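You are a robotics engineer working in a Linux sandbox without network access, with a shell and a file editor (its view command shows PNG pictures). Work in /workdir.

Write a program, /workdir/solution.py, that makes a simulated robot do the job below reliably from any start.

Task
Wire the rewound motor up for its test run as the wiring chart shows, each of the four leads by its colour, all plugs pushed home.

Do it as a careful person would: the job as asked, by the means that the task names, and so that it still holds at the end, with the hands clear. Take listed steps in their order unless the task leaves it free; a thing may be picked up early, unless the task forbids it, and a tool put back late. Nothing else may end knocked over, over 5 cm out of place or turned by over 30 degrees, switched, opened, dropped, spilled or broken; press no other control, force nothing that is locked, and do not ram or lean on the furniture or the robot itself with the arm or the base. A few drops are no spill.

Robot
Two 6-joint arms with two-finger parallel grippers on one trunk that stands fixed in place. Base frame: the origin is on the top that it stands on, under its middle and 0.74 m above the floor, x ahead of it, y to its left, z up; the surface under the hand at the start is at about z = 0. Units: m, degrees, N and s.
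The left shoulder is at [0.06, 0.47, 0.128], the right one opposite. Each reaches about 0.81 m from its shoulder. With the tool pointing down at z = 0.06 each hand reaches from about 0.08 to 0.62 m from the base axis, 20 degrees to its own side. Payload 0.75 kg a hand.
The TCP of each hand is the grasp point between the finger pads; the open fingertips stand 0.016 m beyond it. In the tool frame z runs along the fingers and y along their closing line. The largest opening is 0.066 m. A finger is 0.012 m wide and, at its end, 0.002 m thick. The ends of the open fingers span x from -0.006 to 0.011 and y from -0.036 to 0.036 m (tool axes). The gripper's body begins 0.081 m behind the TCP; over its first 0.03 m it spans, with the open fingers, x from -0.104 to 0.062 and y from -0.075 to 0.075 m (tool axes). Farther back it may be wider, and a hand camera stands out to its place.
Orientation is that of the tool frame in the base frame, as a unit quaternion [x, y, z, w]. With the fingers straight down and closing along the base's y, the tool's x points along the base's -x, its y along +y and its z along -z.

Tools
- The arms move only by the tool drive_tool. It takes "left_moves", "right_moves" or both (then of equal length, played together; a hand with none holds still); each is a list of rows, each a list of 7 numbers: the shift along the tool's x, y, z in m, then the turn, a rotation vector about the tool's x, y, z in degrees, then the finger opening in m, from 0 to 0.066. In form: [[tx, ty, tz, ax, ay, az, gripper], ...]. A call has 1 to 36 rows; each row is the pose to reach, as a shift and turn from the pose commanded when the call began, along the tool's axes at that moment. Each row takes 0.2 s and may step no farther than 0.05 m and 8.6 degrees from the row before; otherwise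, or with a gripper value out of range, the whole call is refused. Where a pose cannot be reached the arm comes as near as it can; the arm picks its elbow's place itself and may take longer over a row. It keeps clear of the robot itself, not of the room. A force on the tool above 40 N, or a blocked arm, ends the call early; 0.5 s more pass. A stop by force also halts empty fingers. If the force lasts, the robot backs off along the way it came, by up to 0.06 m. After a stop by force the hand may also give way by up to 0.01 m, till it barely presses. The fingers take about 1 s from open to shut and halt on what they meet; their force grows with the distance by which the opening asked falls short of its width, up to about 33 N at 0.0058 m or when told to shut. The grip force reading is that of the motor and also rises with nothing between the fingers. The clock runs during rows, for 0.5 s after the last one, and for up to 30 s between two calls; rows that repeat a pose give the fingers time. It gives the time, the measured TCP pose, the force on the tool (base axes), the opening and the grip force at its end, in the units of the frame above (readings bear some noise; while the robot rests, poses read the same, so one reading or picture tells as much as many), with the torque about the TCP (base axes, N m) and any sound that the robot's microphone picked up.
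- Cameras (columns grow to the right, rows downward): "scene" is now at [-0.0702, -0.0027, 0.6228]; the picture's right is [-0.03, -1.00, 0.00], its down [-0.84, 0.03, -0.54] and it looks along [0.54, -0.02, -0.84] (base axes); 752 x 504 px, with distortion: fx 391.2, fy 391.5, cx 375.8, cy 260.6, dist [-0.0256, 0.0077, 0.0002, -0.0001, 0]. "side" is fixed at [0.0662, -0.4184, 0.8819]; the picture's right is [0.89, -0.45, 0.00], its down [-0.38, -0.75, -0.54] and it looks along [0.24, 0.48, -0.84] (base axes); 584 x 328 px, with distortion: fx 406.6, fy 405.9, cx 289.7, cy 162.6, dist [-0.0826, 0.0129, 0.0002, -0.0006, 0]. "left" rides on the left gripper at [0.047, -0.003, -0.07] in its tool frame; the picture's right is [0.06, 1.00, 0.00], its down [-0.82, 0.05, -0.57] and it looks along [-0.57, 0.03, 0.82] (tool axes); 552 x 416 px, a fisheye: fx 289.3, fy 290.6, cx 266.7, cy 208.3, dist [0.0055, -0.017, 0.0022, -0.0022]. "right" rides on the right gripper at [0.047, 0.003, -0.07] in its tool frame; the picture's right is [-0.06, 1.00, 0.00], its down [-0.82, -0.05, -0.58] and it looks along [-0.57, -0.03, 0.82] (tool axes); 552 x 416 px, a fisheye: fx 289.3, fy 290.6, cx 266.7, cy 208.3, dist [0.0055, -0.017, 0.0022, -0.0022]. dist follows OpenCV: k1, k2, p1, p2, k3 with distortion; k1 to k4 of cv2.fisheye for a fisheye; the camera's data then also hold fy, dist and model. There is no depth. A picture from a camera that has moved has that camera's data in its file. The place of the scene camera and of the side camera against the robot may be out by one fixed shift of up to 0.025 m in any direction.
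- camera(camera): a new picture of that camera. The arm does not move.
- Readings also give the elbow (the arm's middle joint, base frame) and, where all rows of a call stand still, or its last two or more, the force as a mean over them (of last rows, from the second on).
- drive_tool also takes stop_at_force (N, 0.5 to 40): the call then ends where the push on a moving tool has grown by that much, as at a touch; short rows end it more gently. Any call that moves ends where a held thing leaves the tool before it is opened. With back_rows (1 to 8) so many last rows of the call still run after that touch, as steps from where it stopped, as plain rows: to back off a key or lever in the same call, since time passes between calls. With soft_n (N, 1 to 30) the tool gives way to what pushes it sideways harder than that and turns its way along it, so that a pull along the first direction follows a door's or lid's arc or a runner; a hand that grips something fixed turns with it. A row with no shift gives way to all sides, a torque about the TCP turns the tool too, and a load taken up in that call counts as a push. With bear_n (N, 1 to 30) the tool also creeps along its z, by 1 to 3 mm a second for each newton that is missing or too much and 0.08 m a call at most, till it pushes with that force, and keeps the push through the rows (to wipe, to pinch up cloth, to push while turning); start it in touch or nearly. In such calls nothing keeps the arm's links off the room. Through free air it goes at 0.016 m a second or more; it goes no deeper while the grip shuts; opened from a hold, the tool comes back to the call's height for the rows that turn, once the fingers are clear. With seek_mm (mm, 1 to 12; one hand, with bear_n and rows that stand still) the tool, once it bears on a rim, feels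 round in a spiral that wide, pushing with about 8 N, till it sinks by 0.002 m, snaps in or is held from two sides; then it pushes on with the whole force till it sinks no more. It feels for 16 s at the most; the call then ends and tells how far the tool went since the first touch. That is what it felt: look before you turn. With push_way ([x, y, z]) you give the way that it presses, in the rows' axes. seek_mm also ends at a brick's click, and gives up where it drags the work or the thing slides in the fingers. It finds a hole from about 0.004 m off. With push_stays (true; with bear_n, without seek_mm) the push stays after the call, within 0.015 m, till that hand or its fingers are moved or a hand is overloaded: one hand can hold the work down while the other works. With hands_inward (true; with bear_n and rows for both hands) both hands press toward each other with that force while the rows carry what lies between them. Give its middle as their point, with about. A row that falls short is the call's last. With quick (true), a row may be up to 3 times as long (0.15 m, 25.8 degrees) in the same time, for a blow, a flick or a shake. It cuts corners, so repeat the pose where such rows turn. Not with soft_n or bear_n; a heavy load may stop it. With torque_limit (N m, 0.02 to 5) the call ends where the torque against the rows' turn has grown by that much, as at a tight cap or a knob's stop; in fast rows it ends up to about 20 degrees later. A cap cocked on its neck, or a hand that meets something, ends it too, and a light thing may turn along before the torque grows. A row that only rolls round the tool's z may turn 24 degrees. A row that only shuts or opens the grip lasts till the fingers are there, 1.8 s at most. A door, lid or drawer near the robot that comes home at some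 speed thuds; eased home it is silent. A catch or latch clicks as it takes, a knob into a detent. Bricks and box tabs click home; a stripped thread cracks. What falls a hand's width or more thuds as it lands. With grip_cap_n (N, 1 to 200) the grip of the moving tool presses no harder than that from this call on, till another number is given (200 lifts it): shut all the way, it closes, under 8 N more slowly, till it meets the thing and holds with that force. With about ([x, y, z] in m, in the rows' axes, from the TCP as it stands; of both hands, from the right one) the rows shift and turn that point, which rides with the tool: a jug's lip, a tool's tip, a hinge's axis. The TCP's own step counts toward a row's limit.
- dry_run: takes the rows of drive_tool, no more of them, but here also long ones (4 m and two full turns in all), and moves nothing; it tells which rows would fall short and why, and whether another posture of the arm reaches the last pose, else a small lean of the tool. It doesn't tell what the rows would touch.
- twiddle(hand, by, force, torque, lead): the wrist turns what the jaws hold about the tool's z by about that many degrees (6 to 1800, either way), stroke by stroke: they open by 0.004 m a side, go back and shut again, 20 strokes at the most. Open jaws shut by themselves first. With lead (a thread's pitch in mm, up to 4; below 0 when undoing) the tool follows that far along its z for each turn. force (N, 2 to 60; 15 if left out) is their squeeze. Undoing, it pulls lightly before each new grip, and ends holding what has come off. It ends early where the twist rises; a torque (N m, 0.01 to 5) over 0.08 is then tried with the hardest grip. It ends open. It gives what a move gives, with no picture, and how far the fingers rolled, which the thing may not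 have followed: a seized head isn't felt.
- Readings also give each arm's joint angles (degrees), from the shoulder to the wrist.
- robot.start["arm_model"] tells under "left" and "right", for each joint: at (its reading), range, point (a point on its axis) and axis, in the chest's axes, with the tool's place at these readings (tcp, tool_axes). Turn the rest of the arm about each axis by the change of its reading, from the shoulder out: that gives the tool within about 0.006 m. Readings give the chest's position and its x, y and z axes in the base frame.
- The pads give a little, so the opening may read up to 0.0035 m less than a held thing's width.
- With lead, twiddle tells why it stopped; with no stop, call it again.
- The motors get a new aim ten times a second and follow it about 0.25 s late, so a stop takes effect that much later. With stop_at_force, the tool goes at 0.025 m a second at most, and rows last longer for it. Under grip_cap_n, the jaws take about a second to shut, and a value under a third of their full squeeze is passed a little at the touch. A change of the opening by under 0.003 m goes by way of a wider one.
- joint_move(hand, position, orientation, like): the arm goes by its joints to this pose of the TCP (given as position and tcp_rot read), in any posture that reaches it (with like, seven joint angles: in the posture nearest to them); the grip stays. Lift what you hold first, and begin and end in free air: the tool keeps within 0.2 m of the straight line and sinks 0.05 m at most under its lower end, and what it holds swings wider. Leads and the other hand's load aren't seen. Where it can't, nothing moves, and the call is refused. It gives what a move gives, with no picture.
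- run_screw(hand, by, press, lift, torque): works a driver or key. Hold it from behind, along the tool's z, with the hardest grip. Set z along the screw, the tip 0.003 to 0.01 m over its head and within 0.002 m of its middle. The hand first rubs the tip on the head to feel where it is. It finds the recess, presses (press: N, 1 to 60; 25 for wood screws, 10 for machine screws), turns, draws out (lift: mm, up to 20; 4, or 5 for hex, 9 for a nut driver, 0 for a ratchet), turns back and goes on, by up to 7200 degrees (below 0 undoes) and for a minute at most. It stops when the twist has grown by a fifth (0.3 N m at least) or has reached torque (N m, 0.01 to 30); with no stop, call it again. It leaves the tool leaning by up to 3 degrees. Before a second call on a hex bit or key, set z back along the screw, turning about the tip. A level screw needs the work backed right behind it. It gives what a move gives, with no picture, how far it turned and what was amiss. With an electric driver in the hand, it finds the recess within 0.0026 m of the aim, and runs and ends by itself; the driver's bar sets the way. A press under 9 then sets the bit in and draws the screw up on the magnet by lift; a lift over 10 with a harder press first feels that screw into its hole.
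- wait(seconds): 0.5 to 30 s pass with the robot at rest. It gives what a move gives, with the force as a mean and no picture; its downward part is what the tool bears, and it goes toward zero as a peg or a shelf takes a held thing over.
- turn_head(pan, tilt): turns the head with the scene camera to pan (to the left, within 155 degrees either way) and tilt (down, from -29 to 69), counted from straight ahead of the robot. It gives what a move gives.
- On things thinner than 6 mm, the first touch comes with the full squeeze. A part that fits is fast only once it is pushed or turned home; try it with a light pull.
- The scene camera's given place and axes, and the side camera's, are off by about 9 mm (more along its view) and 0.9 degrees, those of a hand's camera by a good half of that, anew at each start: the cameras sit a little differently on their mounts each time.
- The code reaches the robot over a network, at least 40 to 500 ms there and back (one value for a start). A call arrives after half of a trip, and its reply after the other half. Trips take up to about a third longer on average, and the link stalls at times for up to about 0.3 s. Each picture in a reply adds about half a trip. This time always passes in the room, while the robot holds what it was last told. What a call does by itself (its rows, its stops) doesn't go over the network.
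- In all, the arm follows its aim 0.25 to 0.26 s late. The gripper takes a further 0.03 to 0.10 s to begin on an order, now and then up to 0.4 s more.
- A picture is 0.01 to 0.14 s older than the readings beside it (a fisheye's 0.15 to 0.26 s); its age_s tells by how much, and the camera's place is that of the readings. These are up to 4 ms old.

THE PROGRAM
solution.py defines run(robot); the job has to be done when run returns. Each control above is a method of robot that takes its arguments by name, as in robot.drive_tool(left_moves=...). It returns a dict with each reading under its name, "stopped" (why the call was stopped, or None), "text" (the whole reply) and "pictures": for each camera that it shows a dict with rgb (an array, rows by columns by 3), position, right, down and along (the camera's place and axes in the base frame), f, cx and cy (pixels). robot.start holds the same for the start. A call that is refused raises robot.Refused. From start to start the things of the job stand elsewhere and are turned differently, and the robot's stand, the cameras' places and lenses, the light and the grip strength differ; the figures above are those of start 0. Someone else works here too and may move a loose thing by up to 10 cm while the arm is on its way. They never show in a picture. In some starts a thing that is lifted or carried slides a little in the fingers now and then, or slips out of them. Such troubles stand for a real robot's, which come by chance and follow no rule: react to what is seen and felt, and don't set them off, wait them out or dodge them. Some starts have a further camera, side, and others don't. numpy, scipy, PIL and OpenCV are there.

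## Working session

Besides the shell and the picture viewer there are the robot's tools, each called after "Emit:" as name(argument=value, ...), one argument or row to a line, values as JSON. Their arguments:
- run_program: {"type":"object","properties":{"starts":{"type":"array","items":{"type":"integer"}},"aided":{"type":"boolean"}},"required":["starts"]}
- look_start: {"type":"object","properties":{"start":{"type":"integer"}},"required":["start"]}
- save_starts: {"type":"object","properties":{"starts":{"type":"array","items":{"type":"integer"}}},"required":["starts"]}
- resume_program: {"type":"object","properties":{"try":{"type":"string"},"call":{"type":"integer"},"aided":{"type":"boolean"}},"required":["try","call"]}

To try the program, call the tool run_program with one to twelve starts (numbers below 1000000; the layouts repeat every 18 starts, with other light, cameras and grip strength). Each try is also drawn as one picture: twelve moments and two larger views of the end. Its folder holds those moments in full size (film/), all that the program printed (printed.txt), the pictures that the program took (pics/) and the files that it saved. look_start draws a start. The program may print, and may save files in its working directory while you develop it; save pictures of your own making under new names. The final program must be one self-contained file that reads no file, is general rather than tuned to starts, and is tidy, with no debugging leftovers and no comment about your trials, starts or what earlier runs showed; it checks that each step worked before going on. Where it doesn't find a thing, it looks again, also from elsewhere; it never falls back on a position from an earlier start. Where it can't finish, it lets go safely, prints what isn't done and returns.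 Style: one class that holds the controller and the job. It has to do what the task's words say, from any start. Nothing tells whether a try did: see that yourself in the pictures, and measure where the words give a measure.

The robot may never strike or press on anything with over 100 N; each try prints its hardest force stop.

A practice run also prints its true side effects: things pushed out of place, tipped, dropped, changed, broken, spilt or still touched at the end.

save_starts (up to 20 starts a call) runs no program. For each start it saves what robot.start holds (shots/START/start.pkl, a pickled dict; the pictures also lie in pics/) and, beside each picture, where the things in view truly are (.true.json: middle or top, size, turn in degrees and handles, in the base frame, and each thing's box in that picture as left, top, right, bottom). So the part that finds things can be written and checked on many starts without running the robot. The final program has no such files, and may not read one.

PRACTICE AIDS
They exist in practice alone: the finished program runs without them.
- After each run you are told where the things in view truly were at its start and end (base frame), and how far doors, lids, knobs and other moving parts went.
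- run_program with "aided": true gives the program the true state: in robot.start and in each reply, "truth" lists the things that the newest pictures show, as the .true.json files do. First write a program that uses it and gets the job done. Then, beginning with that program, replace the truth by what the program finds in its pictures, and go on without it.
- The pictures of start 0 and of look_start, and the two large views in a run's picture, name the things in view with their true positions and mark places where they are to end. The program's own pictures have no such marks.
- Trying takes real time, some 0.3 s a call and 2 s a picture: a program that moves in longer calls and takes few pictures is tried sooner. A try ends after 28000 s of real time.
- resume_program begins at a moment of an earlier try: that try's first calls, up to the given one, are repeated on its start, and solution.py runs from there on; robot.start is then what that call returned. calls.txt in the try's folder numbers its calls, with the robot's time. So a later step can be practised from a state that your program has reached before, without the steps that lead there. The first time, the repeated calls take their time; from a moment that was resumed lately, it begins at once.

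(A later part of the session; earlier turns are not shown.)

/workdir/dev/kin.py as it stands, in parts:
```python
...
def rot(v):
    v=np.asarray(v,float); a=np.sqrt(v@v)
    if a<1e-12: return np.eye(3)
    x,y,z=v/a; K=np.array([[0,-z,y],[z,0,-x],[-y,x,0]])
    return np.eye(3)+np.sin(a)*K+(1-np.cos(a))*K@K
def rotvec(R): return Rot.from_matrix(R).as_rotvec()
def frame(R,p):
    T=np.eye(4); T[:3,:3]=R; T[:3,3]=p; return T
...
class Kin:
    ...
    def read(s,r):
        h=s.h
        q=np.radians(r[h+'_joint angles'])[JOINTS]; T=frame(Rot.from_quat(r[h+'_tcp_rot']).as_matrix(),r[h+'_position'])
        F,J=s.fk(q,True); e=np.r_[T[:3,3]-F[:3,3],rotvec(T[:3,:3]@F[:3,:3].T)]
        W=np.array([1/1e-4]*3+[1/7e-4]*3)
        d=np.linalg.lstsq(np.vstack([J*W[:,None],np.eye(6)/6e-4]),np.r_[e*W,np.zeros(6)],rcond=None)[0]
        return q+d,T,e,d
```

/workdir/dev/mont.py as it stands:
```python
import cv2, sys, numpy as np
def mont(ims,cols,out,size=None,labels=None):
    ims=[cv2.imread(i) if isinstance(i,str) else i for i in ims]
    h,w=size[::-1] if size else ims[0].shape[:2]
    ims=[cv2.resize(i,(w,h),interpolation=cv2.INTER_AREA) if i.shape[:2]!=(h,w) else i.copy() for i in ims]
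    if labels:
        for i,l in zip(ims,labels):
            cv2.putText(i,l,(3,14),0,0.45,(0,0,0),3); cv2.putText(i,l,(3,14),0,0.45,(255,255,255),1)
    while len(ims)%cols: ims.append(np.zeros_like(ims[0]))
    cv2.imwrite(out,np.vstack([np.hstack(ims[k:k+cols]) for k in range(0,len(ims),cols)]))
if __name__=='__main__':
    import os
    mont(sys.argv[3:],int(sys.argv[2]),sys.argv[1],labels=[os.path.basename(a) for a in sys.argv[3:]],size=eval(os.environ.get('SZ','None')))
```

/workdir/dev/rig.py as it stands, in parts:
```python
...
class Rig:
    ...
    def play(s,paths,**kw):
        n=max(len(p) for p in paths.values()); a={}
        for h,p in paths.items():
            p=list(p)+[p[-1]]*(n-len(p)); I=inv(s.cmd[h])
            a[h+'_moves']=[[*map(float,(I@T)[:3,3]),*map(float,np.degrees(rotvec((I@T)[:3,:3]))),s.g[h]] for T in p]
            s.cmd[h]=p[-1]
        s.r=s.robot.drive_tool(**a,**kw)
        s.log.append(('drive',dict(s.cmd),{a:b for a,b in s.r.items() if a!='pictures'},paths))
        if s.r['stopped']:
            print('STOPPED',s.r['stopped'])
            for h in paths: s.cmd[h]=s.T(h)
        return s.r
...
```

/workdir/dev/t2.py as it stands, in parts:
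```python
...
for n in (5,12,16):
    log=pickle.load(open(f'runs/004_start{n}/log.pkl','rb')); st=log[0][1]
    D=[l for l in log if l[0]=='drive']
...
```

View /workdir/v/a.png

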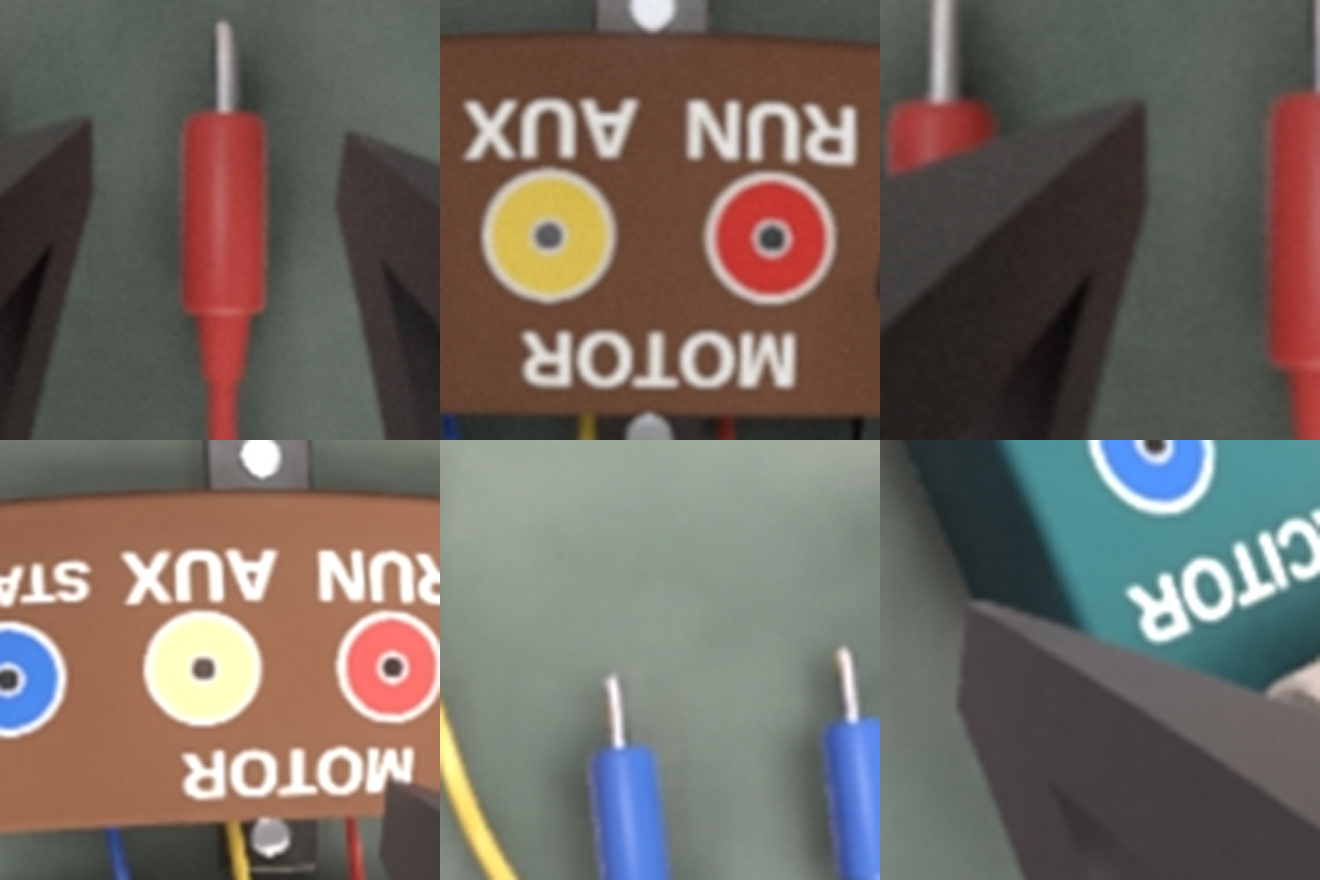

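```bash
cd /workdir; cat > dev/vis.py <<'E'
import numpy as np, cv2
from types import SimpleNamespace as Record
from kin import *
def unit(v): return v/np.linalg.norm(v,axis=-1,keepdims=True)
def make_view(p):
    C=frame(Rot.from_matrix(np.array([p['right'],p['down'],p['along']]).T).as_matrix(),p['position'])
    return Record(rgb=p['rgb'].astype(np.float32),f=np.array([p['f'],p['fy']]),c=np.array([p['cx'],p['cy']]),k=np.array(p['dist']),pose=C)
def lens(view,X):
    r=np.hypot(X[...,0],X[...,1])+1e-12; t=np.arctan2(r,X[...,2]); t2=np.minimum(t,1.4)**2; k=view.k
    return X[...,:2]*(t*(1+t2*(k[0]+t2*(k[1]+t2*(k[2]+t2*k[3]))))/r)[...,None]*view.f+view.c
def project(view,P,pose=None):
    pose=view.pose if pose is None else pose
    return lens(view,(P-pose[:3,3])@pose[:3,:3])
def rays(view,px):
    m=(px-view.c)/view.f; d=np.linalg.norm(m,axis=-1)+1e-12; t=d.copy(); k=view.k
    for _ in range(5):
        t2=t*t; t=d/(1+t2*(k[0]+t2*(k[1]+t2*(k[2]+t2*k[3]))))
    return np.concatenate([m*(np.sin(t)/d)[...,None],np.cos(t)[...,None]],-1)
def sample(img,px):
    px=px.astype(np.float32)
    return cv2.remap(img,px[...,0],px[...,1],cv2.INTER_LINEAR,borderMode=cv2.BORDER_REPLICATE)
def grid(x0,x1,y0,y1,z,step):
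    X,Y=np.meshgrid(np.arange(x0,x1,step),np.arange(y0,y1,step),indexing='ij')
    return np.stack([X,Y,np.full_like(X,z)],-1)
def colour_name(c):
    r,g,b=c/(c.sum()+20)
    s={'red':r-g-0.05,'yellow':min(r,g)-b-0.01,'blue':b-r-0.07,'black':0.03}
    return max(s,key=s.get)
def find_rings(view,z=0.038,R=0.0105):
    G=grid(0.12,0.45,-0.35,0.35,z,0.001); px=project(view,G); top=sample(view.rgb,px)
    g=cv2.GaussianBlur(top.mean(-1),(0,0),0.7); gx=cv2.Sobel(g,-1,0,1)/8; gy=cv2.Sobel(g,-1,1,0)/8
    m=np.hypot(gx,gy)+2; gx/=m; gy/=m
    I,J=np.mgrid[-18:19,-18:19]; r=np.hypot(I,J)+1e-9; radii=R*1e3*np.array([.8,.87,.94,1,1.07,1.15,1.25]); S=[]
    for a in radii:
        w=np.exp(-0.5*((r-a-0.5)/0.6)**2); w/=w.sum()
        S.append(cv2.filter2D(gx,-1,-w*I/r)+cv2.filter2D(gy,-1,-w*J/r))
    S=np.array(S); best=S.max(0); out=[]
    grey=view.rgb.mean(-1)
    for i,j in np.argwhere((best>0.55)&(best==cv2.dilate(best,np.ones((15,15))))):
        c=G[i,j].copy(); a=radii[S[:,i,j].argmax()]*1e-3
        t=np.arange(48)*np.pi/24; D=np.stack([np.cos(t),np.sin(t),0*t],1); s=np.arange(-0.0025,0.0026,0.0002)
        A=np.stack([D[:,0],D[:,1],1+0*t,np.cos(2*t),np.sin(2*t)],1)
        prof=sample(grey,project(view,c+D[:,None]*(a+s)[None,:,None])); d=-np.gradient(cv2.GaussianBlur(prof,(9,1),2,borderType=cv2.BORDER_REPLICATE),axis=1)
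        w=np.maximum(d-0.6*d.max(1,keepdims=True),1e-9); e=(w*s).sum(1)/w.sum(1); W=np.ones(48)
        for _ in range(6):
            x=np.linalg.lstsq(A*W[:,None],e*W,rcond=None)[0]; res=e-A@x; W=1/np.sqrt(1+(res/0.0002)**2)
        c[:2]+=x[:2]; a+=x[2]; good=np.mean(np.abs(res)<0.0004)
        col=np.median(sample(view.rgb,project(view,c+D*a*0.58)[None])[0],0)
        if good>0.85: out.append(Record(p=c,r=a,px=project(view,c),colour=colour_name(col),col=col,score=best[i,j],edge=project(view,G[i,j]+D*(a-x[2]+A@x)[:,None])))
    return out
def tint(rgb,colour):
    r,g,b=np.moveaxis(rgb,-1,0); s=r+g+b+30
    if colour=='red': return np.clip(((r-np.maximum(g,b)-0.7*np.abs(g-b))/s-0.03)/0.12,0,1)
    if colour=='yellow': return np.clip(((np.minimum(r,g)-b-0.5*np.abs(r-g))/s-0.04)/0.06,0,1)
    if colour=='blue': return np.clip(((b-np.maximum(r,g))/s-0.03)/0.08,0,1)
    back=cv2.medianBlur(g.astype(np.uint8),51).astype(np.float32)+3
    return np.clip((0.8-g/back)/0.25,0,1)
def find_plugs(view,colour,area):
    G=grid(*area,0.006,0.001); px=project(view,G); top=sample(view.rgb,px); m=tint(top,colour).astype(np.float32)
    I,J=np.mgrid[-30:31,-30:31]; S=[]; ang=np.radians(np.arange(0,360,10))
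    for a in ang:
        u=I*np.cos(a)+J*np.sin(a); v=-I*np.sin(a)+J*np.cos(a)
        def mean(k): return cv2.filter2D(m,-1,(k/k.sum()).astype(np.float32))
        body=mean((abs(u)<13)&(abs(v)<5)); boot=mean((u<-14)&(u>-27)&(abs(v)<2))
        side=np.maximum(mean((abs(u)<14)&(v>7.5)&(v<12)),mean((abs(u)<14)&(-v>7.5)&(-v<12)))
        ends=mean(((u>15.5)&(u<22)&(abs(v)<6))|((u<-16)&(u>-24)&(abs(v)>4)&(abs(v)<7)))
        S.append(0.8*body+0.2*boot-0.5*side-0.6*ends)
    S=np.array(S); best=S.max(0); out=[]
    for i,j in np.argwhere((best>0.5)&(best==cv2.dilate(best,np.ones((21,21))))):
        a=ang[S[:,i,j].argmax()]; out.append(Record(p=G[i,j],a=np.array([np.cos(a),np.sin(a),0]),score=best[i,j]))
    return sorted(out,key=lambda o:-o.score)
def plug_outline(p,a,eye,R=0.006,L=0.014):
    e=eye-p; h=e@a; e=e-h*a; d=np.linalg.norm(e); e1=e/d; e2=np.cross(a,e1); t=np.arccos(R/d); P=[];N=[]
    s=np.linspace(-L+0.002,L-0.002,13)
    for sg in (1,-1):
        n=e1*np.cos(t)+sg*e2*np.sin(t); P.append(p+R*n+s[:,None]*a); N.append(np.tile(n,(13,1)))
    for sg,lat in ((1,[-.7,-.55,-.4,.4,.55,.7]),(-1,[-.8,-.72,.72,.8])):
        lat=np.array(lat); far=-1 if sg*h>L else 1
        n=lat[:,None]*e2+far*np.sqrt(1-lat**2)[:,None]*e1; P.append(p+(R-0.0003)*n+sg*L*a); N.append(np.tile(sg*a,(len(lat),1)))
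    return np.vstack(P),np.vstack(N)
def edges(img,px,n,reach,score):
    s=np.arange(-reach-2,reach+2.01,0.5); prof=sample(img,px[:,None]+n[:,None]*s[None,:,None]); v=score(prof).astype(np.float32)
    d=-np.gradient(cv2.GaussianBlur(v,(7,1),1.2,borderType=cv2.BORDER_REPLICATE),axis=1); k=d[:,4:-4].argmax(1)+4; i=np.arange(len(k))
    a,b,c=d[i,k-1],d[i,k],d[i,k+1]; off=np.clip((a-c)/(2*(a-2*b+c)-1e-9),-1,1)
    return s[k]+0.5*off,b
CH={'red':[1,-1,0],'yellow':[.6,.4,-1],'blue':[-.5,-.5,1],'black':[0,-1,0]}
def fit_plug(view,pl,colour):
    p,a=pl.p.copy(),pl.a.copy(); eye=view.pose[:3,3]
    def out(x):
        P,N=plug_outline(p+x[:3],rot([0,0,x[3]])@a,eye); u=project(view,P); return u,unit(project(view,P+1e-4*N)-u)
    x=np.zeros(4)
    for reach in (4,2,1.5):
        u,n=out(x); e,w=edges(view.rgb,u,n,reach,lambda c:c@np.array(CH[colour]))
        J=np.stack([((out(x+1e-5*k)[0]-u)*n).sum(1)/1e-5 for k in np.eye(4)],1); W=np.ones(len(e))
        for _ in range(8):
            d=np.linalg.lstsq(J*W[:,None],e*W,rcond=None)[0]; res=e-J@d; W=1/np.sqrt(1+(res/0.4)**2)
        x+=d
    return Record(p=p+x[:3],a=rot([0,0,x[3]])@a,good=np.mean(abs(res)<0.7),u=out(x)[0])
E
cat > dev/t3.py <<'E'
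import pickle,sys; sys.path.insert(0,'dev')
from vis import *
from mont import mont
np.set_printoptions(precision=3,suppress=True,linewidth=200)
for n in (5,12,16):
    log=pickle.load(open(f'runs/004_start{n}/log.pkl','rb')); st=log[0][1]; obs=[]; ims=[]
    for l in log:
        if l[0]!='pic': continue
        h=l[1]; v=make_view(l[2]['pictures'][h]); k=Kin(st,h); q=k.read(l[3])[0]
        rings=find_rings(v); im=v.rgb[...,::-1].astype(np.uint8).copy(); plugs=[]
        for r in rings: cv2.circle(im,tuple(int(x) for x in r.px),3,(255,0,255),-1); cv2.putText(im,r.colour[:3],tuple(int(x) for x in r.px),0,0.5,(0,255,0))
        for c in CH:
            if (h=='left')!=(c in('red','black')): continue
            for p in find_plugs(v,c,(0.03,0.45,0.1,0.5) if h=='left' else (0.03,0.45,-0.5,-0.1))[:2]:
                f=fit_plug(v,p,c); f.colour=c; f.px=project(v,f.p); f.p0=p.p; f.dist=np.linalg.norm(f.p-v.pose[:3,3])
                if f.good>0.8: plugs.append(f)
                for u in f.u: cv2.circle(im,tuple(int(round(x)) for x in u),1,(255,0,255) if f.good>0.8 else (0,255,0),-1)
        ims.append(im); obs.append(Record(h=h,v=v,q=q,rings=rings,plugs=plugs,r=l[3]))
    pickle.dump((st,obs),open(f'v/obs{n}.pkl','wb'))
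    if n==5: mont(ims[:20],5,'v/a.png',size=(331,250))
    print(n,[(len(o.rings),len(o.plugs)) for o in obs])
E
time python3 dev/t3.py
```

```text
5 [(6, 4), (5, 4), (8, 4), (8, 4), (4, 3), (2, 2), (3, 3), (2, 4), (0, 2), (3, 4), (5, 3), (4, 3), (6, 1), (6, 4), (8, 1), (8, 0), (6, 2), (4, 4), (0, 0), (0, 3), (2, 2), (8, 2), (7, 1), (4, 0), (6, 3), (5, 0), (1, 1), (1, 0), (4, 4), (7, 2), (5, 3), (4, 3), (4, 2), (4, 3)]
12 [(6, 2), (5, 4), (8, 3), (6, 4), (5, 1), (2, 4), (3, 2), (2, 4), (0, 3), (0, 4), (4, 2), (5, 4), (6, 3), (6, 2), (8, 2), (8, 1), (5, 0), (5, 1), (0, 0), (0, 1), (1, 1), (8, 3), (8, 3), (4, 1), (7, 3), (3, 1), (1, 1), (1, 1), (5, 1), (6, 2), (6, 1), (6, 1), (6, 0), (7, 0)]
16 [(6, 2), (4, 4), (8, 1), (7, 4), (4, 1), (2, 4), (2, 3), (1, 2), (0, 2), (0, 4), (2, 0), (2, 3), (5, 0), (5, 3), (4, 2), (7, 1), (5, 1), (7, 4), (4, 1), (1, 1), (3, 1), (5, 2), (8, 3), (4, 2), (6, 3), (5, 1), (2, 1), (2, 1), (5, 2), (5, 2), (5, 3), (5, 3), (6, 2), (5, 3)]
real	5m15.674s
user	5m10.565s
sys	0m1.975s
```

View /workdir/v/a.png

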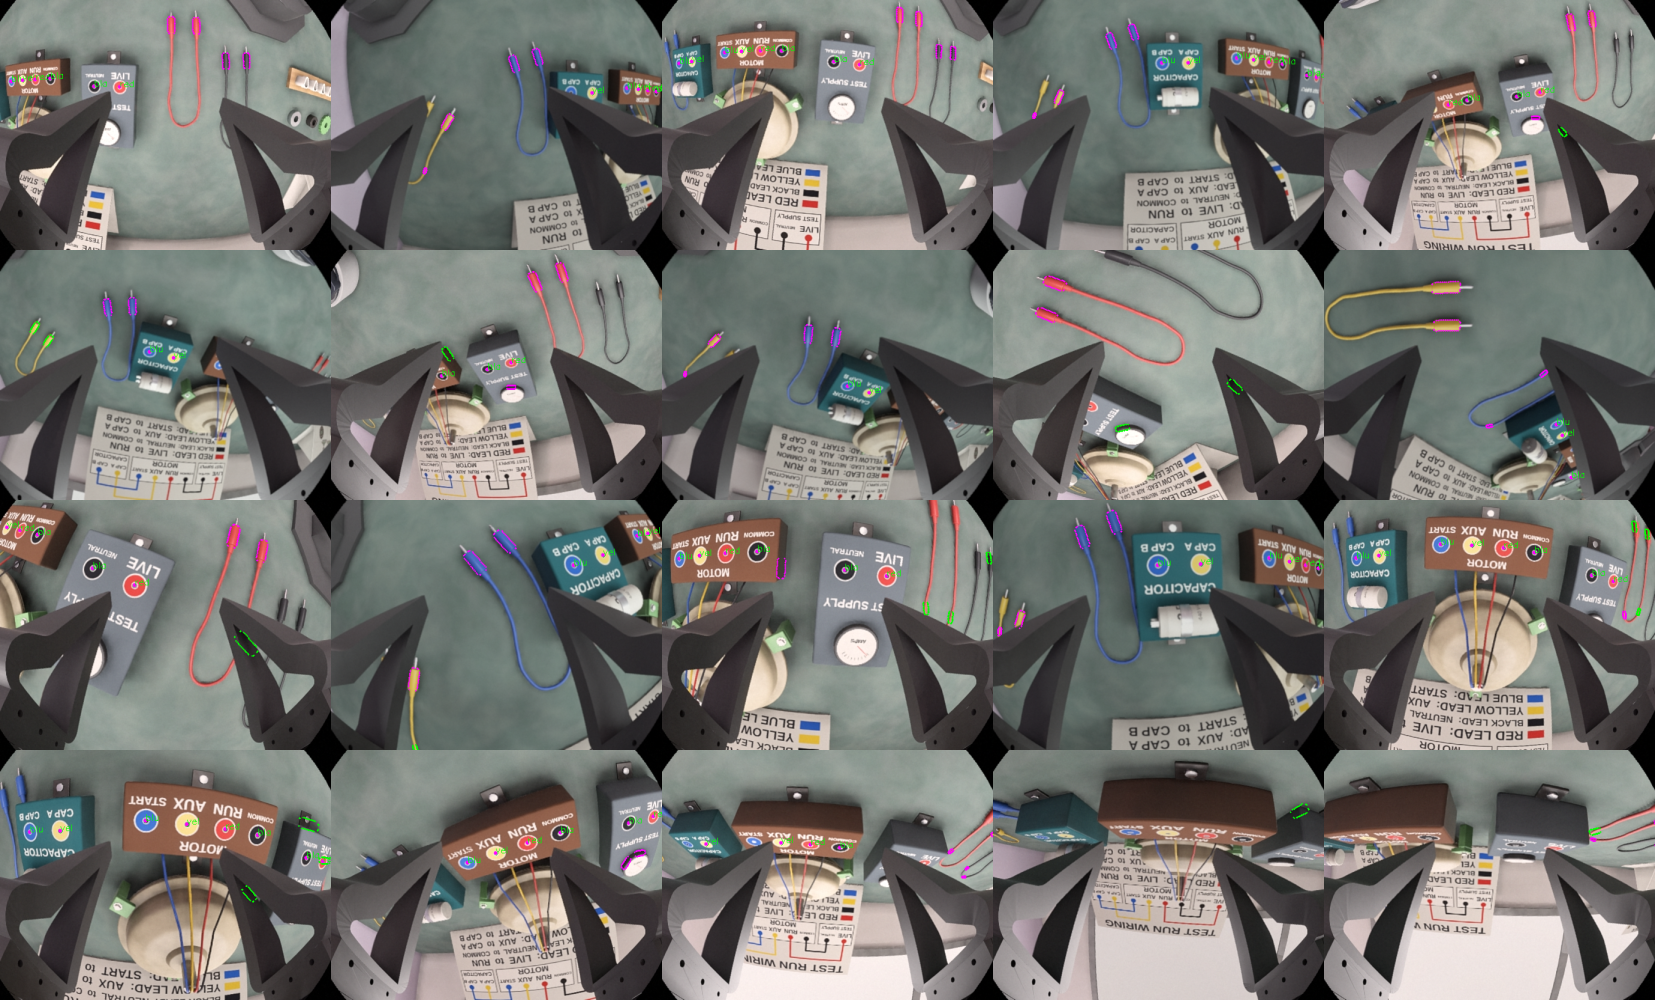

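```bash
cd /workdir; cat > dev/t4.py <<'E'
import pickle,sys; sys.path.insert(0,'dev')
from vis import *
from scipy.optimize import least_squares
np.set_printoptions(precision=2,suppress=True,linewidth=200)
COL=['blue','yellow','blue','yellow','red','black','black','red']
def grav(k,q):
    T,J=k.fk(q,True); P,A=k.P,k.A
    ms=[(1,0.79,P[1]*0.3+P[2]*0.7),(2,0.32,(P[2]+P[3])/2),(3,0.41,(P[3]+P[4])/2),(4,0.115,P[4]*0.55+P[5]*0.45),(5,0.6,P[5]+T[:3,:3]@[-0.018,0,-0.008])]
    return np.array([sum(m*A[j]@np.cross(c-P[j],[0,0,-9.81]) for i,m,c in ms if i>=j) for j in range(6)])
def load(n):
    st,obs=pickle.load(open(f'v/obs{n}.pkl','rb'))
    L=np.array(sorted([r.p for r in obs[2].rings],key=lambda p:p[1]))
    tr=[t for t in st['truth'] if 'plug' in t['name']]
    K={h:Kin(st,h) for h in('left','right')}
    for o in obs:
        o.L=[];o.P=[]
        for r in o.rings:
            d=[np.linalg.norm(r.p-l) if c==r.colour else 9 for l,c in zip(L,COL)]
            if min(d)<0.06: o.L.append((int(np.argmin(d)),r.px,r))
        for p in o.plugs:
            if np.linalg.norm(p.p-p.p0)>0.03 or p.a[0]>0: continue
            d=[np.linalg.norm(p.p0-t['centre']) if t['name'].startswith(p.colour) else 9 for t in tr]
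            if min(d)<0.02: t=tr[int(np.argmin(d))]; y=np.radians(t['yaw']-90); o.P.append((np.array(t['centre']),np.array([np.cos(y),np.sin(y),0]),p.px))
        o.g=grav(K[o.h],o.q); T,J=K[o.h].fk(o.q,True); o.M=inv(T)@o.v.pose
        o.tau=J.T@np.r_[o.r[o.h+'_force'],o.r[o.h+'_torque']]
    return st,obs,L,K
if __name__=='__main__':
  for n in (5,12,16):
    st,obs,L,K=load(n)
    M={h:frame(Rot.from_matrix([o.M[:3,:3] for o in obs if o.h==h]).mean().as_matrix(),np.mean([o.M[:3,3] for o in obs if o.h==h],0)) for h in K}
    for mode in (0,1,2,3):
        sig=np.r_[[2]*6,[5]*3,[.6]*3,[1 if mode>0 else 1e-3]*3,[5 if mode>0 else 1e-3]*3,[1 if mode>1 else 1e-3]*6,[3 if mode>2 else 1e-3]*4]
        def cam(x,o):
            c=x[25:].reshape(2,-1)[int(o.h=='right')]*sig
            return K[o.h].fk(o.q+np.radians(c[:6]+c[12:18]*o.g+c[18:24]*np.tanh(o.g/0.03)))@frame(np.eye(3),c[6:9]*1e-3)@M[o.h]@frame(rot(np.radians(c[9:12])),[0,0,0]),c[24:]
        def res(x,split=False):
            S=x[:24].reshape(8,3)*1e-3; out=[]
            for o in obs:
                C,ii=cam(x,o); P=[S[l[0]] for l in o.L]+[c+a*x[24]*1e-3 for c,a,_ in o.P]; U=[l[1] for l in o.L]+[p[2] for p in o.P]
                out.append(((project(o.v,np.array(P),C)-o.v.c)*(1+ii[:2]/290)+o.v.c+ii[2:]-U).ravel()/0.3 if P else np.zeros(0))
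            return out if split else np.r_[np.concatenate(out),x[25:]]
        x=np.r_[L.ravel()*1e3,0,np.zeros(2*len(sig))] if mode==0 else x
        x=least_squares(res,x,loss='soft_l1' if mode==0 else 'cauchy',f_scale=3,max_nfev=40).x
        r=res(x,True); print(n,mode,'median px',np.median(abs(np.concatenate(r)))*0.3,'90%',np.percentile(abs(np.concatenate(r)),90)*0.3)
        if mode>=2:
            for c in x[25:].reshape(2,-1)*sig: print('  off',c[:6],'cam',c[6:12],'\n    sag',c[12:18],'lash',c[18:24],'intr',c[24:])
    S=x[:24].reshape(8,3); print(S.T,np.linalg.norm(np.diff(S,axis=0),axis=1),x[24]); print(np.array([np.median(abs(a))*0.3 if len(a) else 0 for a in r]))
    for o in obs: o.C=cam(x,o)[0]
    pickle.dump((st,obs,S*1e-3),open(f'v/ba{n}.pkl','wb'))
E
time python3 dev/t4.py
```

```text
5 0 median px 0.380248843455334 90% 1.4879267403258982
5 1 median px 0.26035932746605184 90% 0.9854304753975749
5 2 median px 0.2529938488284458 90% 0.8584627325373676
  off [ 0.73  0.36  0.22 -0.45 -1.09  1.3 ] cam [ 2.46 -2.61 -4.57  0.28 -0.41 -0.39] 
    sag [-0.   -0.02 -0.2   1.69 -0.29  0.53] lash [-0.    0.09  0.06 -0.18 -0.01  0.76] intr [ 0. -0.  0.  0.]
  off [-1.79  0.62 -0.48  2.62  2.11 -1.74] cam [-1.66  0.2   6.89 -1.3   0.06 -0.14] 
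    sag [-0.   -0.05  0.   -1.37  0.32 -0.42] lash [ 0.    0.15 -0.12  0.13  0.1  -0.57] intr [ 0.  0. -0.  0.]
5 3 median px 0.2549854591873171 90% 0.7632391734194163
  off [ 0.71  0.37 -0.17 -0.39 -1.15  1.29] cam [ 2.42 -2.13 -4.05 -0.27 -0.36 -0.37] 
    sag [-0.   -0.04 -0.02  1.72 -0.51  0.89] lash [ 0.    0.09 -0.05 -0.17  0.02  1.46] intr [-0.53 -3.25  0.29  0.63]
  off [-1.84  0.28 -0.21  2.6   2.   -1.53] cam [-1.36  0.63  6.23 -1.23 -0.33 -0.41] 
    sag [ 0.   -0.02 -0.07 -1.46  0.24 -0.58] lash [-0.    0.07 -0.05  0.16  0.11 -0.83] intr [ 0.85  2.58 -2.13  1.02]
[[ 283.76  284.15  273.55  273.71  273.82  274.    287.44  287.7 ]
 [-151.56 -109.54  -24.59   11.41   47.43   83.48  168.28  210.4 ]
 [  40.41   40.17   40.09   40.05   40.06   40.14   40.25   40.22]] [42.03 85.6  36.01 36.01 36.05 85.86 42.12] -3.1118634744507334
[0.17 0.11 0.22 0.36 0.36 0.33 3.59 0.85 0.23 0.73 0.21 0.32 0.24 0.18 0.23 0.32 0.26 0.26 0.   0.   0.3  0.27 0.2  0.36 0.39 0.35 2.71 0.95 0.06 0.12 0.22 0.24 0.12 0.21]
12 0 median px 0.3792668827967418 90% 1.4874821898034698
12 1 median px 0.25923899926942084 90% 1.019035226308975
12 2 median px 0.2683720503285585 90% 0.9292231457179334
  off [ 1.48  1.06  1.12 -1.77 -1.84  3.19] cam [-0.76  1.51 -3.89  1.22 -0.86 -1.05] 
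    sag [-0.   -0.04 -0.63  2.19 -1.01  0.41] lash [ 0.    0.26  0.27 -0.32  0.02  0.56] intr [ 0. -0. -0. -0.]
  off [-1.41  0.22 -0.4   2.26  1.36 -1.2 ] cam [ 1.77  0.1  -0.03 -0.54  0.6   0.26] 
    sag [-0.   -0.03  0.07 -0.74 -0.71 -0.41] lash [ 0.    0.06 -0.1   0.11  0.13 -0.56] intr [0. 0. 0. 0.]
12 3 median px 0.2600184089591977 90% 0.8590420805694136
  off [ 1.52  1.1   0.86 -1.76 -1.84  2.9 ] cam [-0.57  1.7  -4.7   1.12 -1.24 -1.41] 
    sag [-0.   -0.04 -0.52  2.37 -1.14  0.53] lash [ 0.    0.27  0.21 -0.34  0.04  0.74] intr [ 1.09 -1.21 -2.27 -0.21]
  off [-1.39  0.22 -0.52  2.23  1.35 -1.31] cam [ 1.96  0.3  -0.33 -0.56  1.72  0.53] 
    sag [ 0.   -0.03  0.12 -0.61 -0.64 -0.02] lash [-0.    0.06 -0.13  0.07  0.1  -0.02] intr [0.25 0.12 5.69 0.23]
[[ 282.93  283.17  272.62  272.85  273.07  273.31  287.13  287.59]
 [-151.44 -109.27  -24.45   11.56   47.67   83.75  168.26  210.45]
 [  39.53   39.7    39.66   39.55   39.59   39.73   39.91   40.  ]] [42.17 85.47 36.02 36.11 36.07 85.63 42.2 ] -1.6675750143788928
[0.26 0.19 0.47 0.17 0.26 0.58 0.59 0.66 2.25 0.36 0.62 0.26 0.26 0.24 0.41 0.2  0.23 0.59 0.   0.   0.61 0.24 0.22 0.24 0.27 0.51 0.63 0.38 0.11 0.3  0.15 0.12 0.27 0.12]
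16 0 median px 0.24754119288467535 90% 0.9847955190273568
16 1 median px 0.17314265003230392 90% 0.6197368363453862
16 2 median px 0.15909404896437 90% 0.5513430411352747
  off [ 0.19 -0.15  0.47  1.26 -1.68 -3.05] cam [-3.48  3.67  1.6  -0.07 -0.4  -0.05] 
    sag [ 0.    0.01 -0.14  0.91 -0.2  -0.6 ] lash [-0.   -0.04  0.12 -0.03  0.04 -0.86] intr [-0. -0.  0.  0.]
  off [-0.75  0.17 -0.4   0.96  0.61  0.69] cam [-2.6   2.91  3.18 -0.5  -0.16 -0.08] 
    sag [ 0.   -0.02  0.09  0.03 -0.    0.52] lash [-0.    0.04 -0.1  -0.02 -0.01  0.72] intr [ 0.  0. -0.  0.]
16 3 median px 0.1629514088809465 90% 0.5680390202611534
  off [ 0.16 -0.09  0.22  1.23 -1.72 -2.98] cam [-3.65  3.66  1.78 -0.13 -0.34 -0.02] 
    sag [-0.    0.   -0.04  1.04 -0.52 -0.13] lash [-0.   -0.02  0.06 -0.04  0.04 -0.18] intr [-0.67 -2.5   0.45 -0.39]
  off [-0.77  0.19 -0.44  0.97  0.63  0.86] cam [-2.36  2.69  2.75 -0.59 -0.59 -0.33] 
    sag [ 0.   -0.02  0.09 -0.08 -0.08  0.48] lash [ 0.    0.05 -0.11 -0.01 -0.    0.67] intr [ 0.57  0.58 -2.75  0.54]
[[ 233.98  234.25  223.56  223.77  224.04  224.4   237.86  238.19]
 [-150.62 -108.51  -23.59   12.42   48.48   84.65  169.45  211.48]
 [  39.86   39.95   40.16   40.22   40.31   40.36   40.96   41.13]] [42.11 85.59 36.   36.06 36.17 85.87 42.02] -2.9551547147433874
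[0.07 0.17 0.16 0.07 0.11 0.23 1.01 0.1  0.15 0.41 0.4  0.06 0.21 0.17 0.21 0.29 0.28 0.18 0.06 1.07 0.3  0.18 0.09 0.2  0.09 0.14 0.14 0.17 0.12 0.26 0.29 0.14 0.15 0.17]
real	1m54.965s
user	2m16.630s
sys	0m0.701s
```

```bash
cd /workdir; cat > dev/t5.py <<'E'
import pickle,sys; sys.path.insert(0,'dev')
from vis import *
from mont import mont
from scipy.optimize import minimize
from scipy.ndimage import map_coordinates
np.set_printoptions(precision=2,suppress=True,linewidth=200)
def outline(f,sg,w=0.0661):
    x0,x1,k1,k2,k3,th=f; s=np.linspace(0.001,0.022,20)[:,None]; t=np.linspace(0.1,0.9,12)[:,None]
    A=np.array([x0*1e-3,w/2,0.016]);B=np.array([x1*1e-3,w/2,0.016])
    P=np.vstack([A+s*[-k1,0,-1],A+t*(B-A),B+[0,th*1e-3,0]+s*[k2,k3,-1]]); D=np.vstack([[[-k1,0,-1]]*20,[[1,0,0]]*12,[[k2,k3,-1]]*20])
    return P*[1,sg,1],D*[1,sg,1]
I=[]
for n in (5,12,16):
    st,obs,S=pickle.load(open(f'v/ba{n}.pkl','rb'))
    for h in('left','right'):
        O=[o for o in obs if o.h==h][:7]; k=Kin(st,h); M=inv(k.fk(O[0].q))@O[0].C; T=0
        for o in O:
            g=cv2.GaussianBlur(o.v.rgb,(0,0),0.7); gx=cv2.Sobel(g,-1,1,0)/8; gy=cv2.Sobel(g,-1,0,1)/8
            t=np.stack([(gx*gx-gy*gy).mean(-1),(2*gx*gy).mean(-1)]); m=np.sqrt(np.hypot(*t)); T=T+t/(m+1e-3)/(cv2.dilate(m,np.ones((5,5)))+3)/len(O)
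        I.append(Record(v=O[0].v,M=M,T=T))
def score(i,f,d):
    s=0; M=frame(rot([0,0,d[3]*0.01]),np.array(d[:3])*1e-3)@i.M
    for sg in(1,-1):
        P,D=outline(f,sg); u=project(i.v,P,M); t=unit(project(i.v,P+1e-4*D,M)-u)
        s+=np.mean(-map_coordinates(i.T[0],u.T[::-1],order=1)*(t[:,0]**2-t[:,1]**2)-map_coordinates(i.T[1],u.T[::-1],order=1)*2*t[:,0]*t[:,1])
    return s/2
f=np.array([-1.5,8.5,0.3,0.18,0.35,1.0])
import itertools
for it in range(3):
    for i in I:
        if it<2: i.d=max(([a,b,c,0] for a,b,c in itertools.product(np.arange(-3,3.1,0.75),repeat=3)),key=lambda d:score(i,f,d))
        i.d=minimize(lambda d:-score(i,f,d),i.d,method='Nelder-Mead',options=dict(initial_simplex=np.array(i.d)+np.vstack([np.zeros(4),np.eye(4)*0.5]))).x
    ix=[0,2,4,5]
    def ff(y): g=f.copy(); g[ix]=y; return g
    f=ff(minimize(lambda y:-sum(score(i,ff(y),i.d) for i in I),f[ix],method='Powell').x)
    print(f,[(i.d,round(score(i,f,i.d),2)) for i in I])
ims=[]
for i in I:
    im=cv2.resize(np.clip(np.hypot(*i.T)*300,0,255).astype(np.uint8)[110:260,90:440],None,fx=2,fy=2); im=cv2.cvtColor(im,cv2.COLOR_GRAY2BGR)
    for sg in(1,-1):
        for u in project(i.v,outline(f,sg)[0],frame(rot([0,0,i.d[3]*0.01]),i.d[:3]*1e-3)@i.M): cv2.circle(im,(int((u[0]-90+.5)*2),int((u[1]-110+.5)*2)),1,(0,0,255),-1)
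    ims.append(im)
mont(ims,2,'v/a.png')
E
time python3 dev/t5.py
```

```text
[-2.07  8.5   0.23  0.18  0.41  0.26] [(array([ 2.88,  3.98, -2.08,  1.55]), np.float64(0.4)), (array([-3.04,  2.65, -0.99, -0.48]), np.float64(0.42)), (array([2.64, 3.07, 3.09, 0.13]), np.float64(0.02)), (array([-3.78, -0.89,  2.42, -0.28]), np.float64(0.57)), (array([-1.23,  2.91,  3.33, -1.49]), np.float64(0.09)), (array([-0.56,  0.87,  1.19,  0.33]), np.float64(0.43))]
[-2.47  8.5   0.18  0.18  0.42  0.18] [(array([1.99, 4.9 , 0.32, 2.47]), np.float64(0.63)), (array([-2.75,  2.43, -2.05, -0.67]), np.float64(0.43)), (array([ 3.11,  3.17,  2.41, -0.28]), np.float64(0.04)), (array([-3.81, -0.78,  2.42, -0.27]), np.float64(0.59)), (array([ 0.46,  0.71,  5.55, -9.43]), np.float64(0.22)), (array([-1.51,  1.77,  4.38,  1.25]), np.float64(0.47))]
[-2.53  8.5   0.17  0.18  0.43  0.08] [(array([2.01, 4.87, 0.29, 2.47]), np.float64(0.65)), (array([-2.63,  2.35, -2.36, -0.73]), np.float64(0.42)), (array([ 4.11,  2.92,  5.29, -0.73]), np.float64(0.22)), (array([-3.82, -0.74,  2.52, -0.31]), np.float64(0.59)), (array([ 0.31,  1.08,  6.04, -9.24]), np.float64(0.25)), (array([-1.42,  1.73,  4.14,  1.16]), np.float64(0.47))]
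real	0m5.301s
user	0m5.241s
sys	0m0.228s
```

View /workdir/v/a.png

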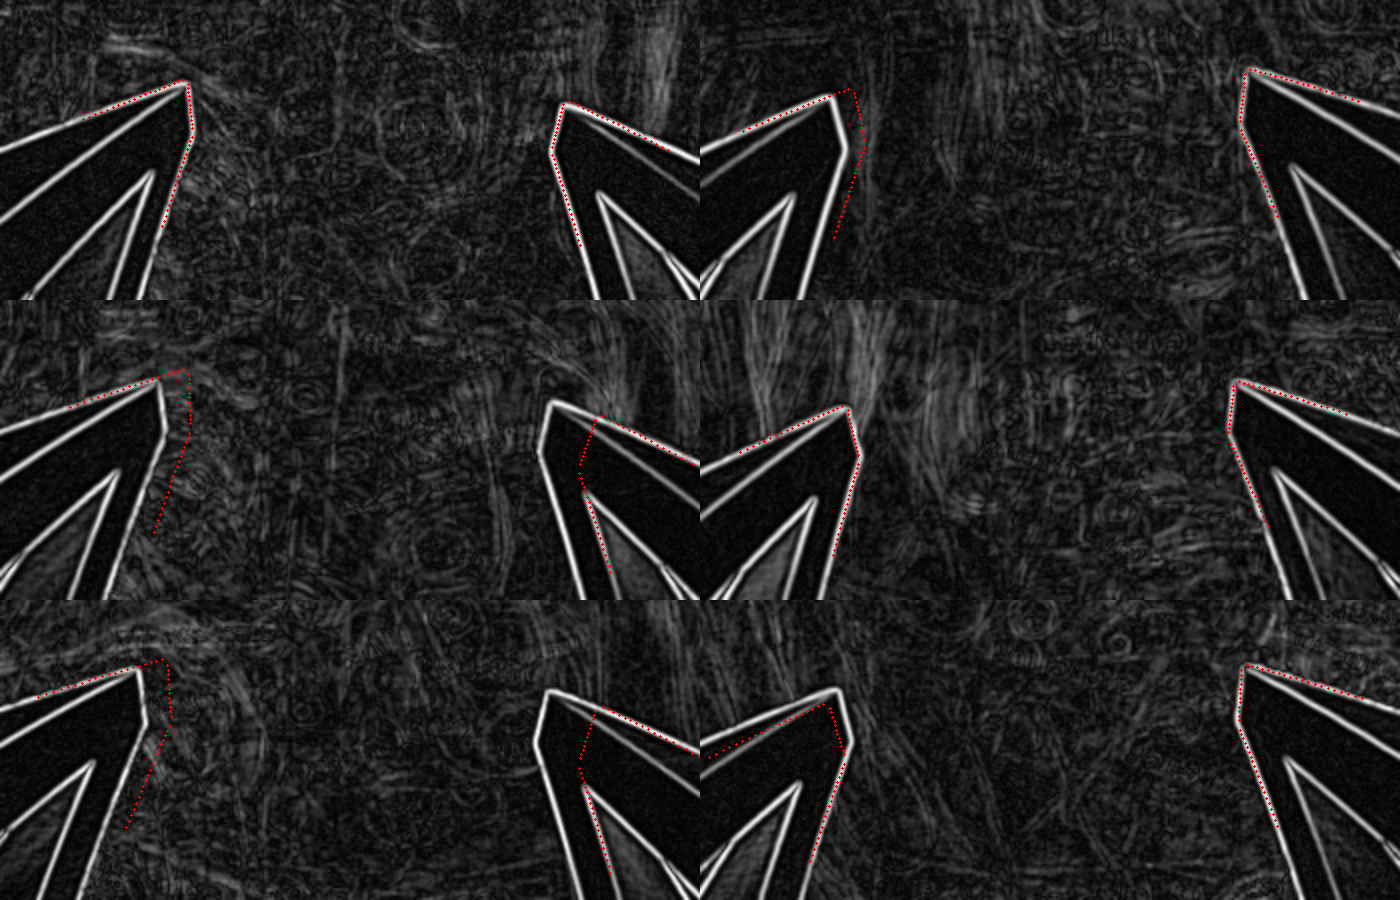

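```bash
cd /workdir; cat > dev/t6.py <<'E'
exec(open('dev/t5.py').read().split("f=np.array([-1.5")[0])
from scipy.optimize import least_squares
f=np.array([-2.3,8.5,0.18,0.18,0.42,0.2]); ALL=[]
for n in (5,12,16):
    st,obs,S=pickle.load(open(f'v/ba{n}.pkl','rb'))
    for h in('left','right'): ALL.append((st,h,[o for o in obs if o.h==h],S))
def mount(i,d): return frame(np.eye(3),d[:3]*1e-3)@i.M@frame(rot(np.radians(d[3:])),[0,0,0])
for i,a in zip(I,ALL): i.M=a[2][0].M; i.d=np.zeros(6)
def sc(i,f,M,sg,sh=np.zeros((1,2))):
    P,D=outline(f,sg); u=project(i.v,P,M); t=unit(project(i.v,P+1e-4*D,M)-u); U=np.moveaxis(u[None]+sh[:,None],-1,0)[::-1]
    return np.mean(-map_coordinates(i.T[0],U,order=1)*(t[:,0]**2-t[:,1]**2)-map_coordinates(i.T[1],U,order=1)*2*t[:,0]*t[:,1],1)
for it in range(3):
    for i in I:
        tips=np.array([[0.003,sg*0.033,0.016] for sg in(1,-1)]); M=mount(i,i.d); U=project(i.v,tips,M)
        r=np.arange(-35,36) if it==0 else np.arange(-3,3.1,0.1); sh=np.stack(np.meshgrid(r,r),-1).reshape(-1,2)
        for k,sg in enumerate((1,-1)): U[k]+=sh[sc(i,f,M,sg,sh).argmax()]
        i.d=least_squares(lambda d:np.r_[(project(i.v,tips,mount(i,d))-U).ravel()/0.2,d[:3]/4,d[3:]/0.4],i.d).x
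    ix=[0,2,4,5]
    def ff(y): g=f.copy(); g[ix]=y; return g
    f=ff(minimize(lambda y:-sum(sc(i,ff(y),mount(i,i.d),sg)[0] for i in I for sg in(1,-1)),f[ix],method='Nelder-Mead').x)
print(f)
for i,(st,h,O,S) in zip(I,ALL):
    print(h,i.d,[sc(i,f,mount(i,i.d),sg) for sg in(1,-1)]); k=Kin(st,h)
    if st is ALL[2][0]:
      for o in O[:14]:
        T=k.fk(o.q); X=o.C@inv(mount(i,i.d)); print('   ',np.degrees(o.q).round(),'base',(X[:3,3]-T[:3,3])*1e3,np.degrees(rotvec(X[:3,:3]@T[:3,:3].T)),'tool',(inv(T)@X)[:3,3]*1e3,np.degrees(rotvec((inv(T)@X)[:3,:3])))
E
python3 dev/t6.py
```

```text
[-2.4   8.5   0.18  0.18  0.46 -1.1 ]
left [ 0.89 -3.01 -3.16 -0.01 -0.07  0.12] [array([0.77]), array([0.62])]
right [-4.57  2.21  5.34 -0.01 -0.02  0.48] [array([0.56]), array([0.72])]
left [-1.27  0.85  0.39 -0.02  0.    0.09] [array([0.7]), array([0.6])]
    [ 36.  -6. 101.   9.  98.  36.] base [ 5.83 -8.82 -0.85] [-0.5  -1.02  2.4 ] tool [-5.83 -8.83 -0.73] [ 1.12 -1.01 -2.18]
    [ 48.  10.  75.   8. 101.  49.] base [  2.08 -11.72  -1.5 ] [-1.32 -1.21  2.51] tool [ -2.31 -11.71   1.2 ] [ 1.72 -1.23 -2.25]
    [ 76.  -9. 103.  -9.  81.  57.] base [ -2.95 -12.93   2.36] [-3.07 -0.17  1.  ] tool [ -2.06 -13.13  -2.22] [ 2.6  -1.2  -1.49]
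    [ 72. -23. 121.  -8.  75.  48.] base [ -0.29 -11.93   3.73] [-2.72 -0.06  0.91] tool [ -5.44 -10.87  -2.92] [ 2.24 -1.21 -1.32]
    [ 25. -14. 126.   0.  68. -35.] base [ 6.25 -5.45  1.27] [0.59 0.36 1.3 ] tool [-7.84  2.68 -1.29] [ 0.01  0.68 -1.31]
    [ 30.  11. 106.  23.  84.  43.] base [ 3.27 -5.17 -4.81] [ 0.85 -0.8   2.15] tool [-3.58 -5.96  3.49] [ 0.62 -1.05 -2.13]
    [46. 17. 88. 11. 85. 44.] base [  0.99 -10.31  -2.9 ] [-0.87 -1.1   2.14] tool [ -1.68 -10.32   2.52] [ 1.41 -1.09 -1.84]
    [57. 34. 53.  8. 98. 58.] base [ -2.66 -12.19  -2.82] [-1.69 -1.3   2.46] tool [  2.19 -12.19   3.21] [ 2.09 -1.29 -2.14]
    [61. 41. 50.  8. 94. 61.] base [ -4.29 -11.69  -3.11] [-1.85 -1.31  2.34] tool [  3.72 -11.71   3.7 ] [ 2.23 -1.29 -1.99]
    [ 74.  15.  93. -12.  64.  48.] base [ -7.1  -12.71   0.72] [-2.97  0.35  0.34] tool [ -0.41 -14.54  -0.93] [ 2.58 -1.17 -1.01]
    [ 89.  13. 103. -38.  68. 105.] base [-12.9  -13.17  -1.71] [-4.3   0.53 -1.34] tool [ 11.59 -13.18  -5.9 ] [ 4.28  0.54 -1.4 ]
    [ 91.  26. 101. -64.  65. 117.] base [-17.5  -11.26  -5.53] [-3.61  1.71 -2.9 ] tool [ 13.26 -14.02  -9.56] [ 4.58  1.08 -1.5 ]
    [ 92.  12. 125. -63.  67. 131.] base [-13.44 -10.51  -5.62] [-3.42  1.2  -2.9 ] tool [ 12.07 -10.66  -7.97] [ 4.35  1.13 -1.16]
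    [ 77. -15. 147. -70.  31.  99.] base [-13.83 -10.12  -1.46] [-2.23  3.1  -2.69] tool [  4.87 -16.23  -2.96] [ 4.46  1.24 -0.63]
right [-0.15  2.12 -0.88  0.01 -0.05  0.63] [array([0.58]), array([0.64])]
    [ 36.  -6. 100.   9.  98.  36.] base [-3.2  -0.33  3.06] [3.11 1.47 0.64] tool [ 3.89 -0.35 -2.12] [-2.83  1.47 -1.43]
    [ 48.  10.  75.   8. 101.  49.] base [-1.67 -3.08  2.54] [2.42 1.65 1.16] tool [ 2.1  -3.06 -2.23] [-2.19  1.66 -1.55]
    [ 76.  -9. 103.  -9.  81.  57.] base [-1.9  -4.15 -1.08] [0.48 2.1  0.93] tool [ 3.35 -3.25  0.56] [-1.31  1.8  -0.74]
    [ 72. -21. 121.  -8.  75.  48.] base [-3.61 -3.62 -0.95] [0.64 2.26 0.73] tool [ 4.91 -1.7   0.2 ] [-1.65  1.75 -0.51]
    [ 25. -14. 126.   1.  68. -35.] base [-4.45 -1.21  0.75] [2.71 2.8  0.28] tool [ 3.26  3.26 -0.76] [-3.78 -0.95 -0.25]
    [ 29.  10. 107.  23.  84.  42.] base [0.01 0.85 5.69] [ 3.51  0.44 -0.54] tool [ 3.08  0.87 -4.78] [-3.02  1.58 -1.09]
    [46. 17. 89. 11. 84. 44.] base [-0.79 -2.06  3.37] [2.76 1.51 0.25] tool [ 1.63 -2.03 -3.08] [-2.6   1.52 -0.93]
    [56. 34. 53.  8. 98. 57.] base [ 0.9  -4.62  2.89] [2.12 1.69 1.11] tool [-0.4  -4.6  -3.03] [-1.9   1.7  -1.44]
    [61. 40. 51.  9. 94. 61.] base [ 1.8  -4.48  3.04] [1.98 1.74 0.94] tool [-1.25 -4.49 -3.29] [-1.79  1.73 -1.28]
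    [ 74.  14.  93. -12.  64.  48.] base [ 1.63 -5.75 -1.42] [0.49 2.06 0.45] tool [ 1.78 -5.77  1.14] [-1.52  1.53 -0.11]
    [ 89.  12. 104. -38.  68. 105.] base [ 4.07 -7.02 -2.96] [-1.1   0.78 -0.2 ] tool [-1.65 -7.08  4.67] [ 1.02  0.79 -0.46]
    [ 91.  25. 102. -64.  65. 117.] base [ 8.99 -9.36 -2.78] [-1.53  0.   -1.06] tool [ -1.83 -10.7    7.63] [ 1.73  0.26 -0.64]
    [ 92.  12. 125. -63.  67. 131.] base [ 5.84 -9.39 -1.49] [-1.73 -0.23 -1.25] tool [-1.97 -9.39  5.7 ] [ 2.01 -0.21 -0.71]
    [ 77. -16. 148. -71.  31. 100.] base [ 6.89 -7.88 -2.21] [-0.41 -0.19 -1.02] tool [  0.82 -10.39   2.42] [1.04 0.08 0.4 ]
left [-4.39  2.77  3.28 -0.04  0.04  0.02] [array([0.75]), array([0.62])]
right [-4.62  1.93  2.07 -0.05  0.03  0.1 ] [array([0.64]), array([0.67])]
```

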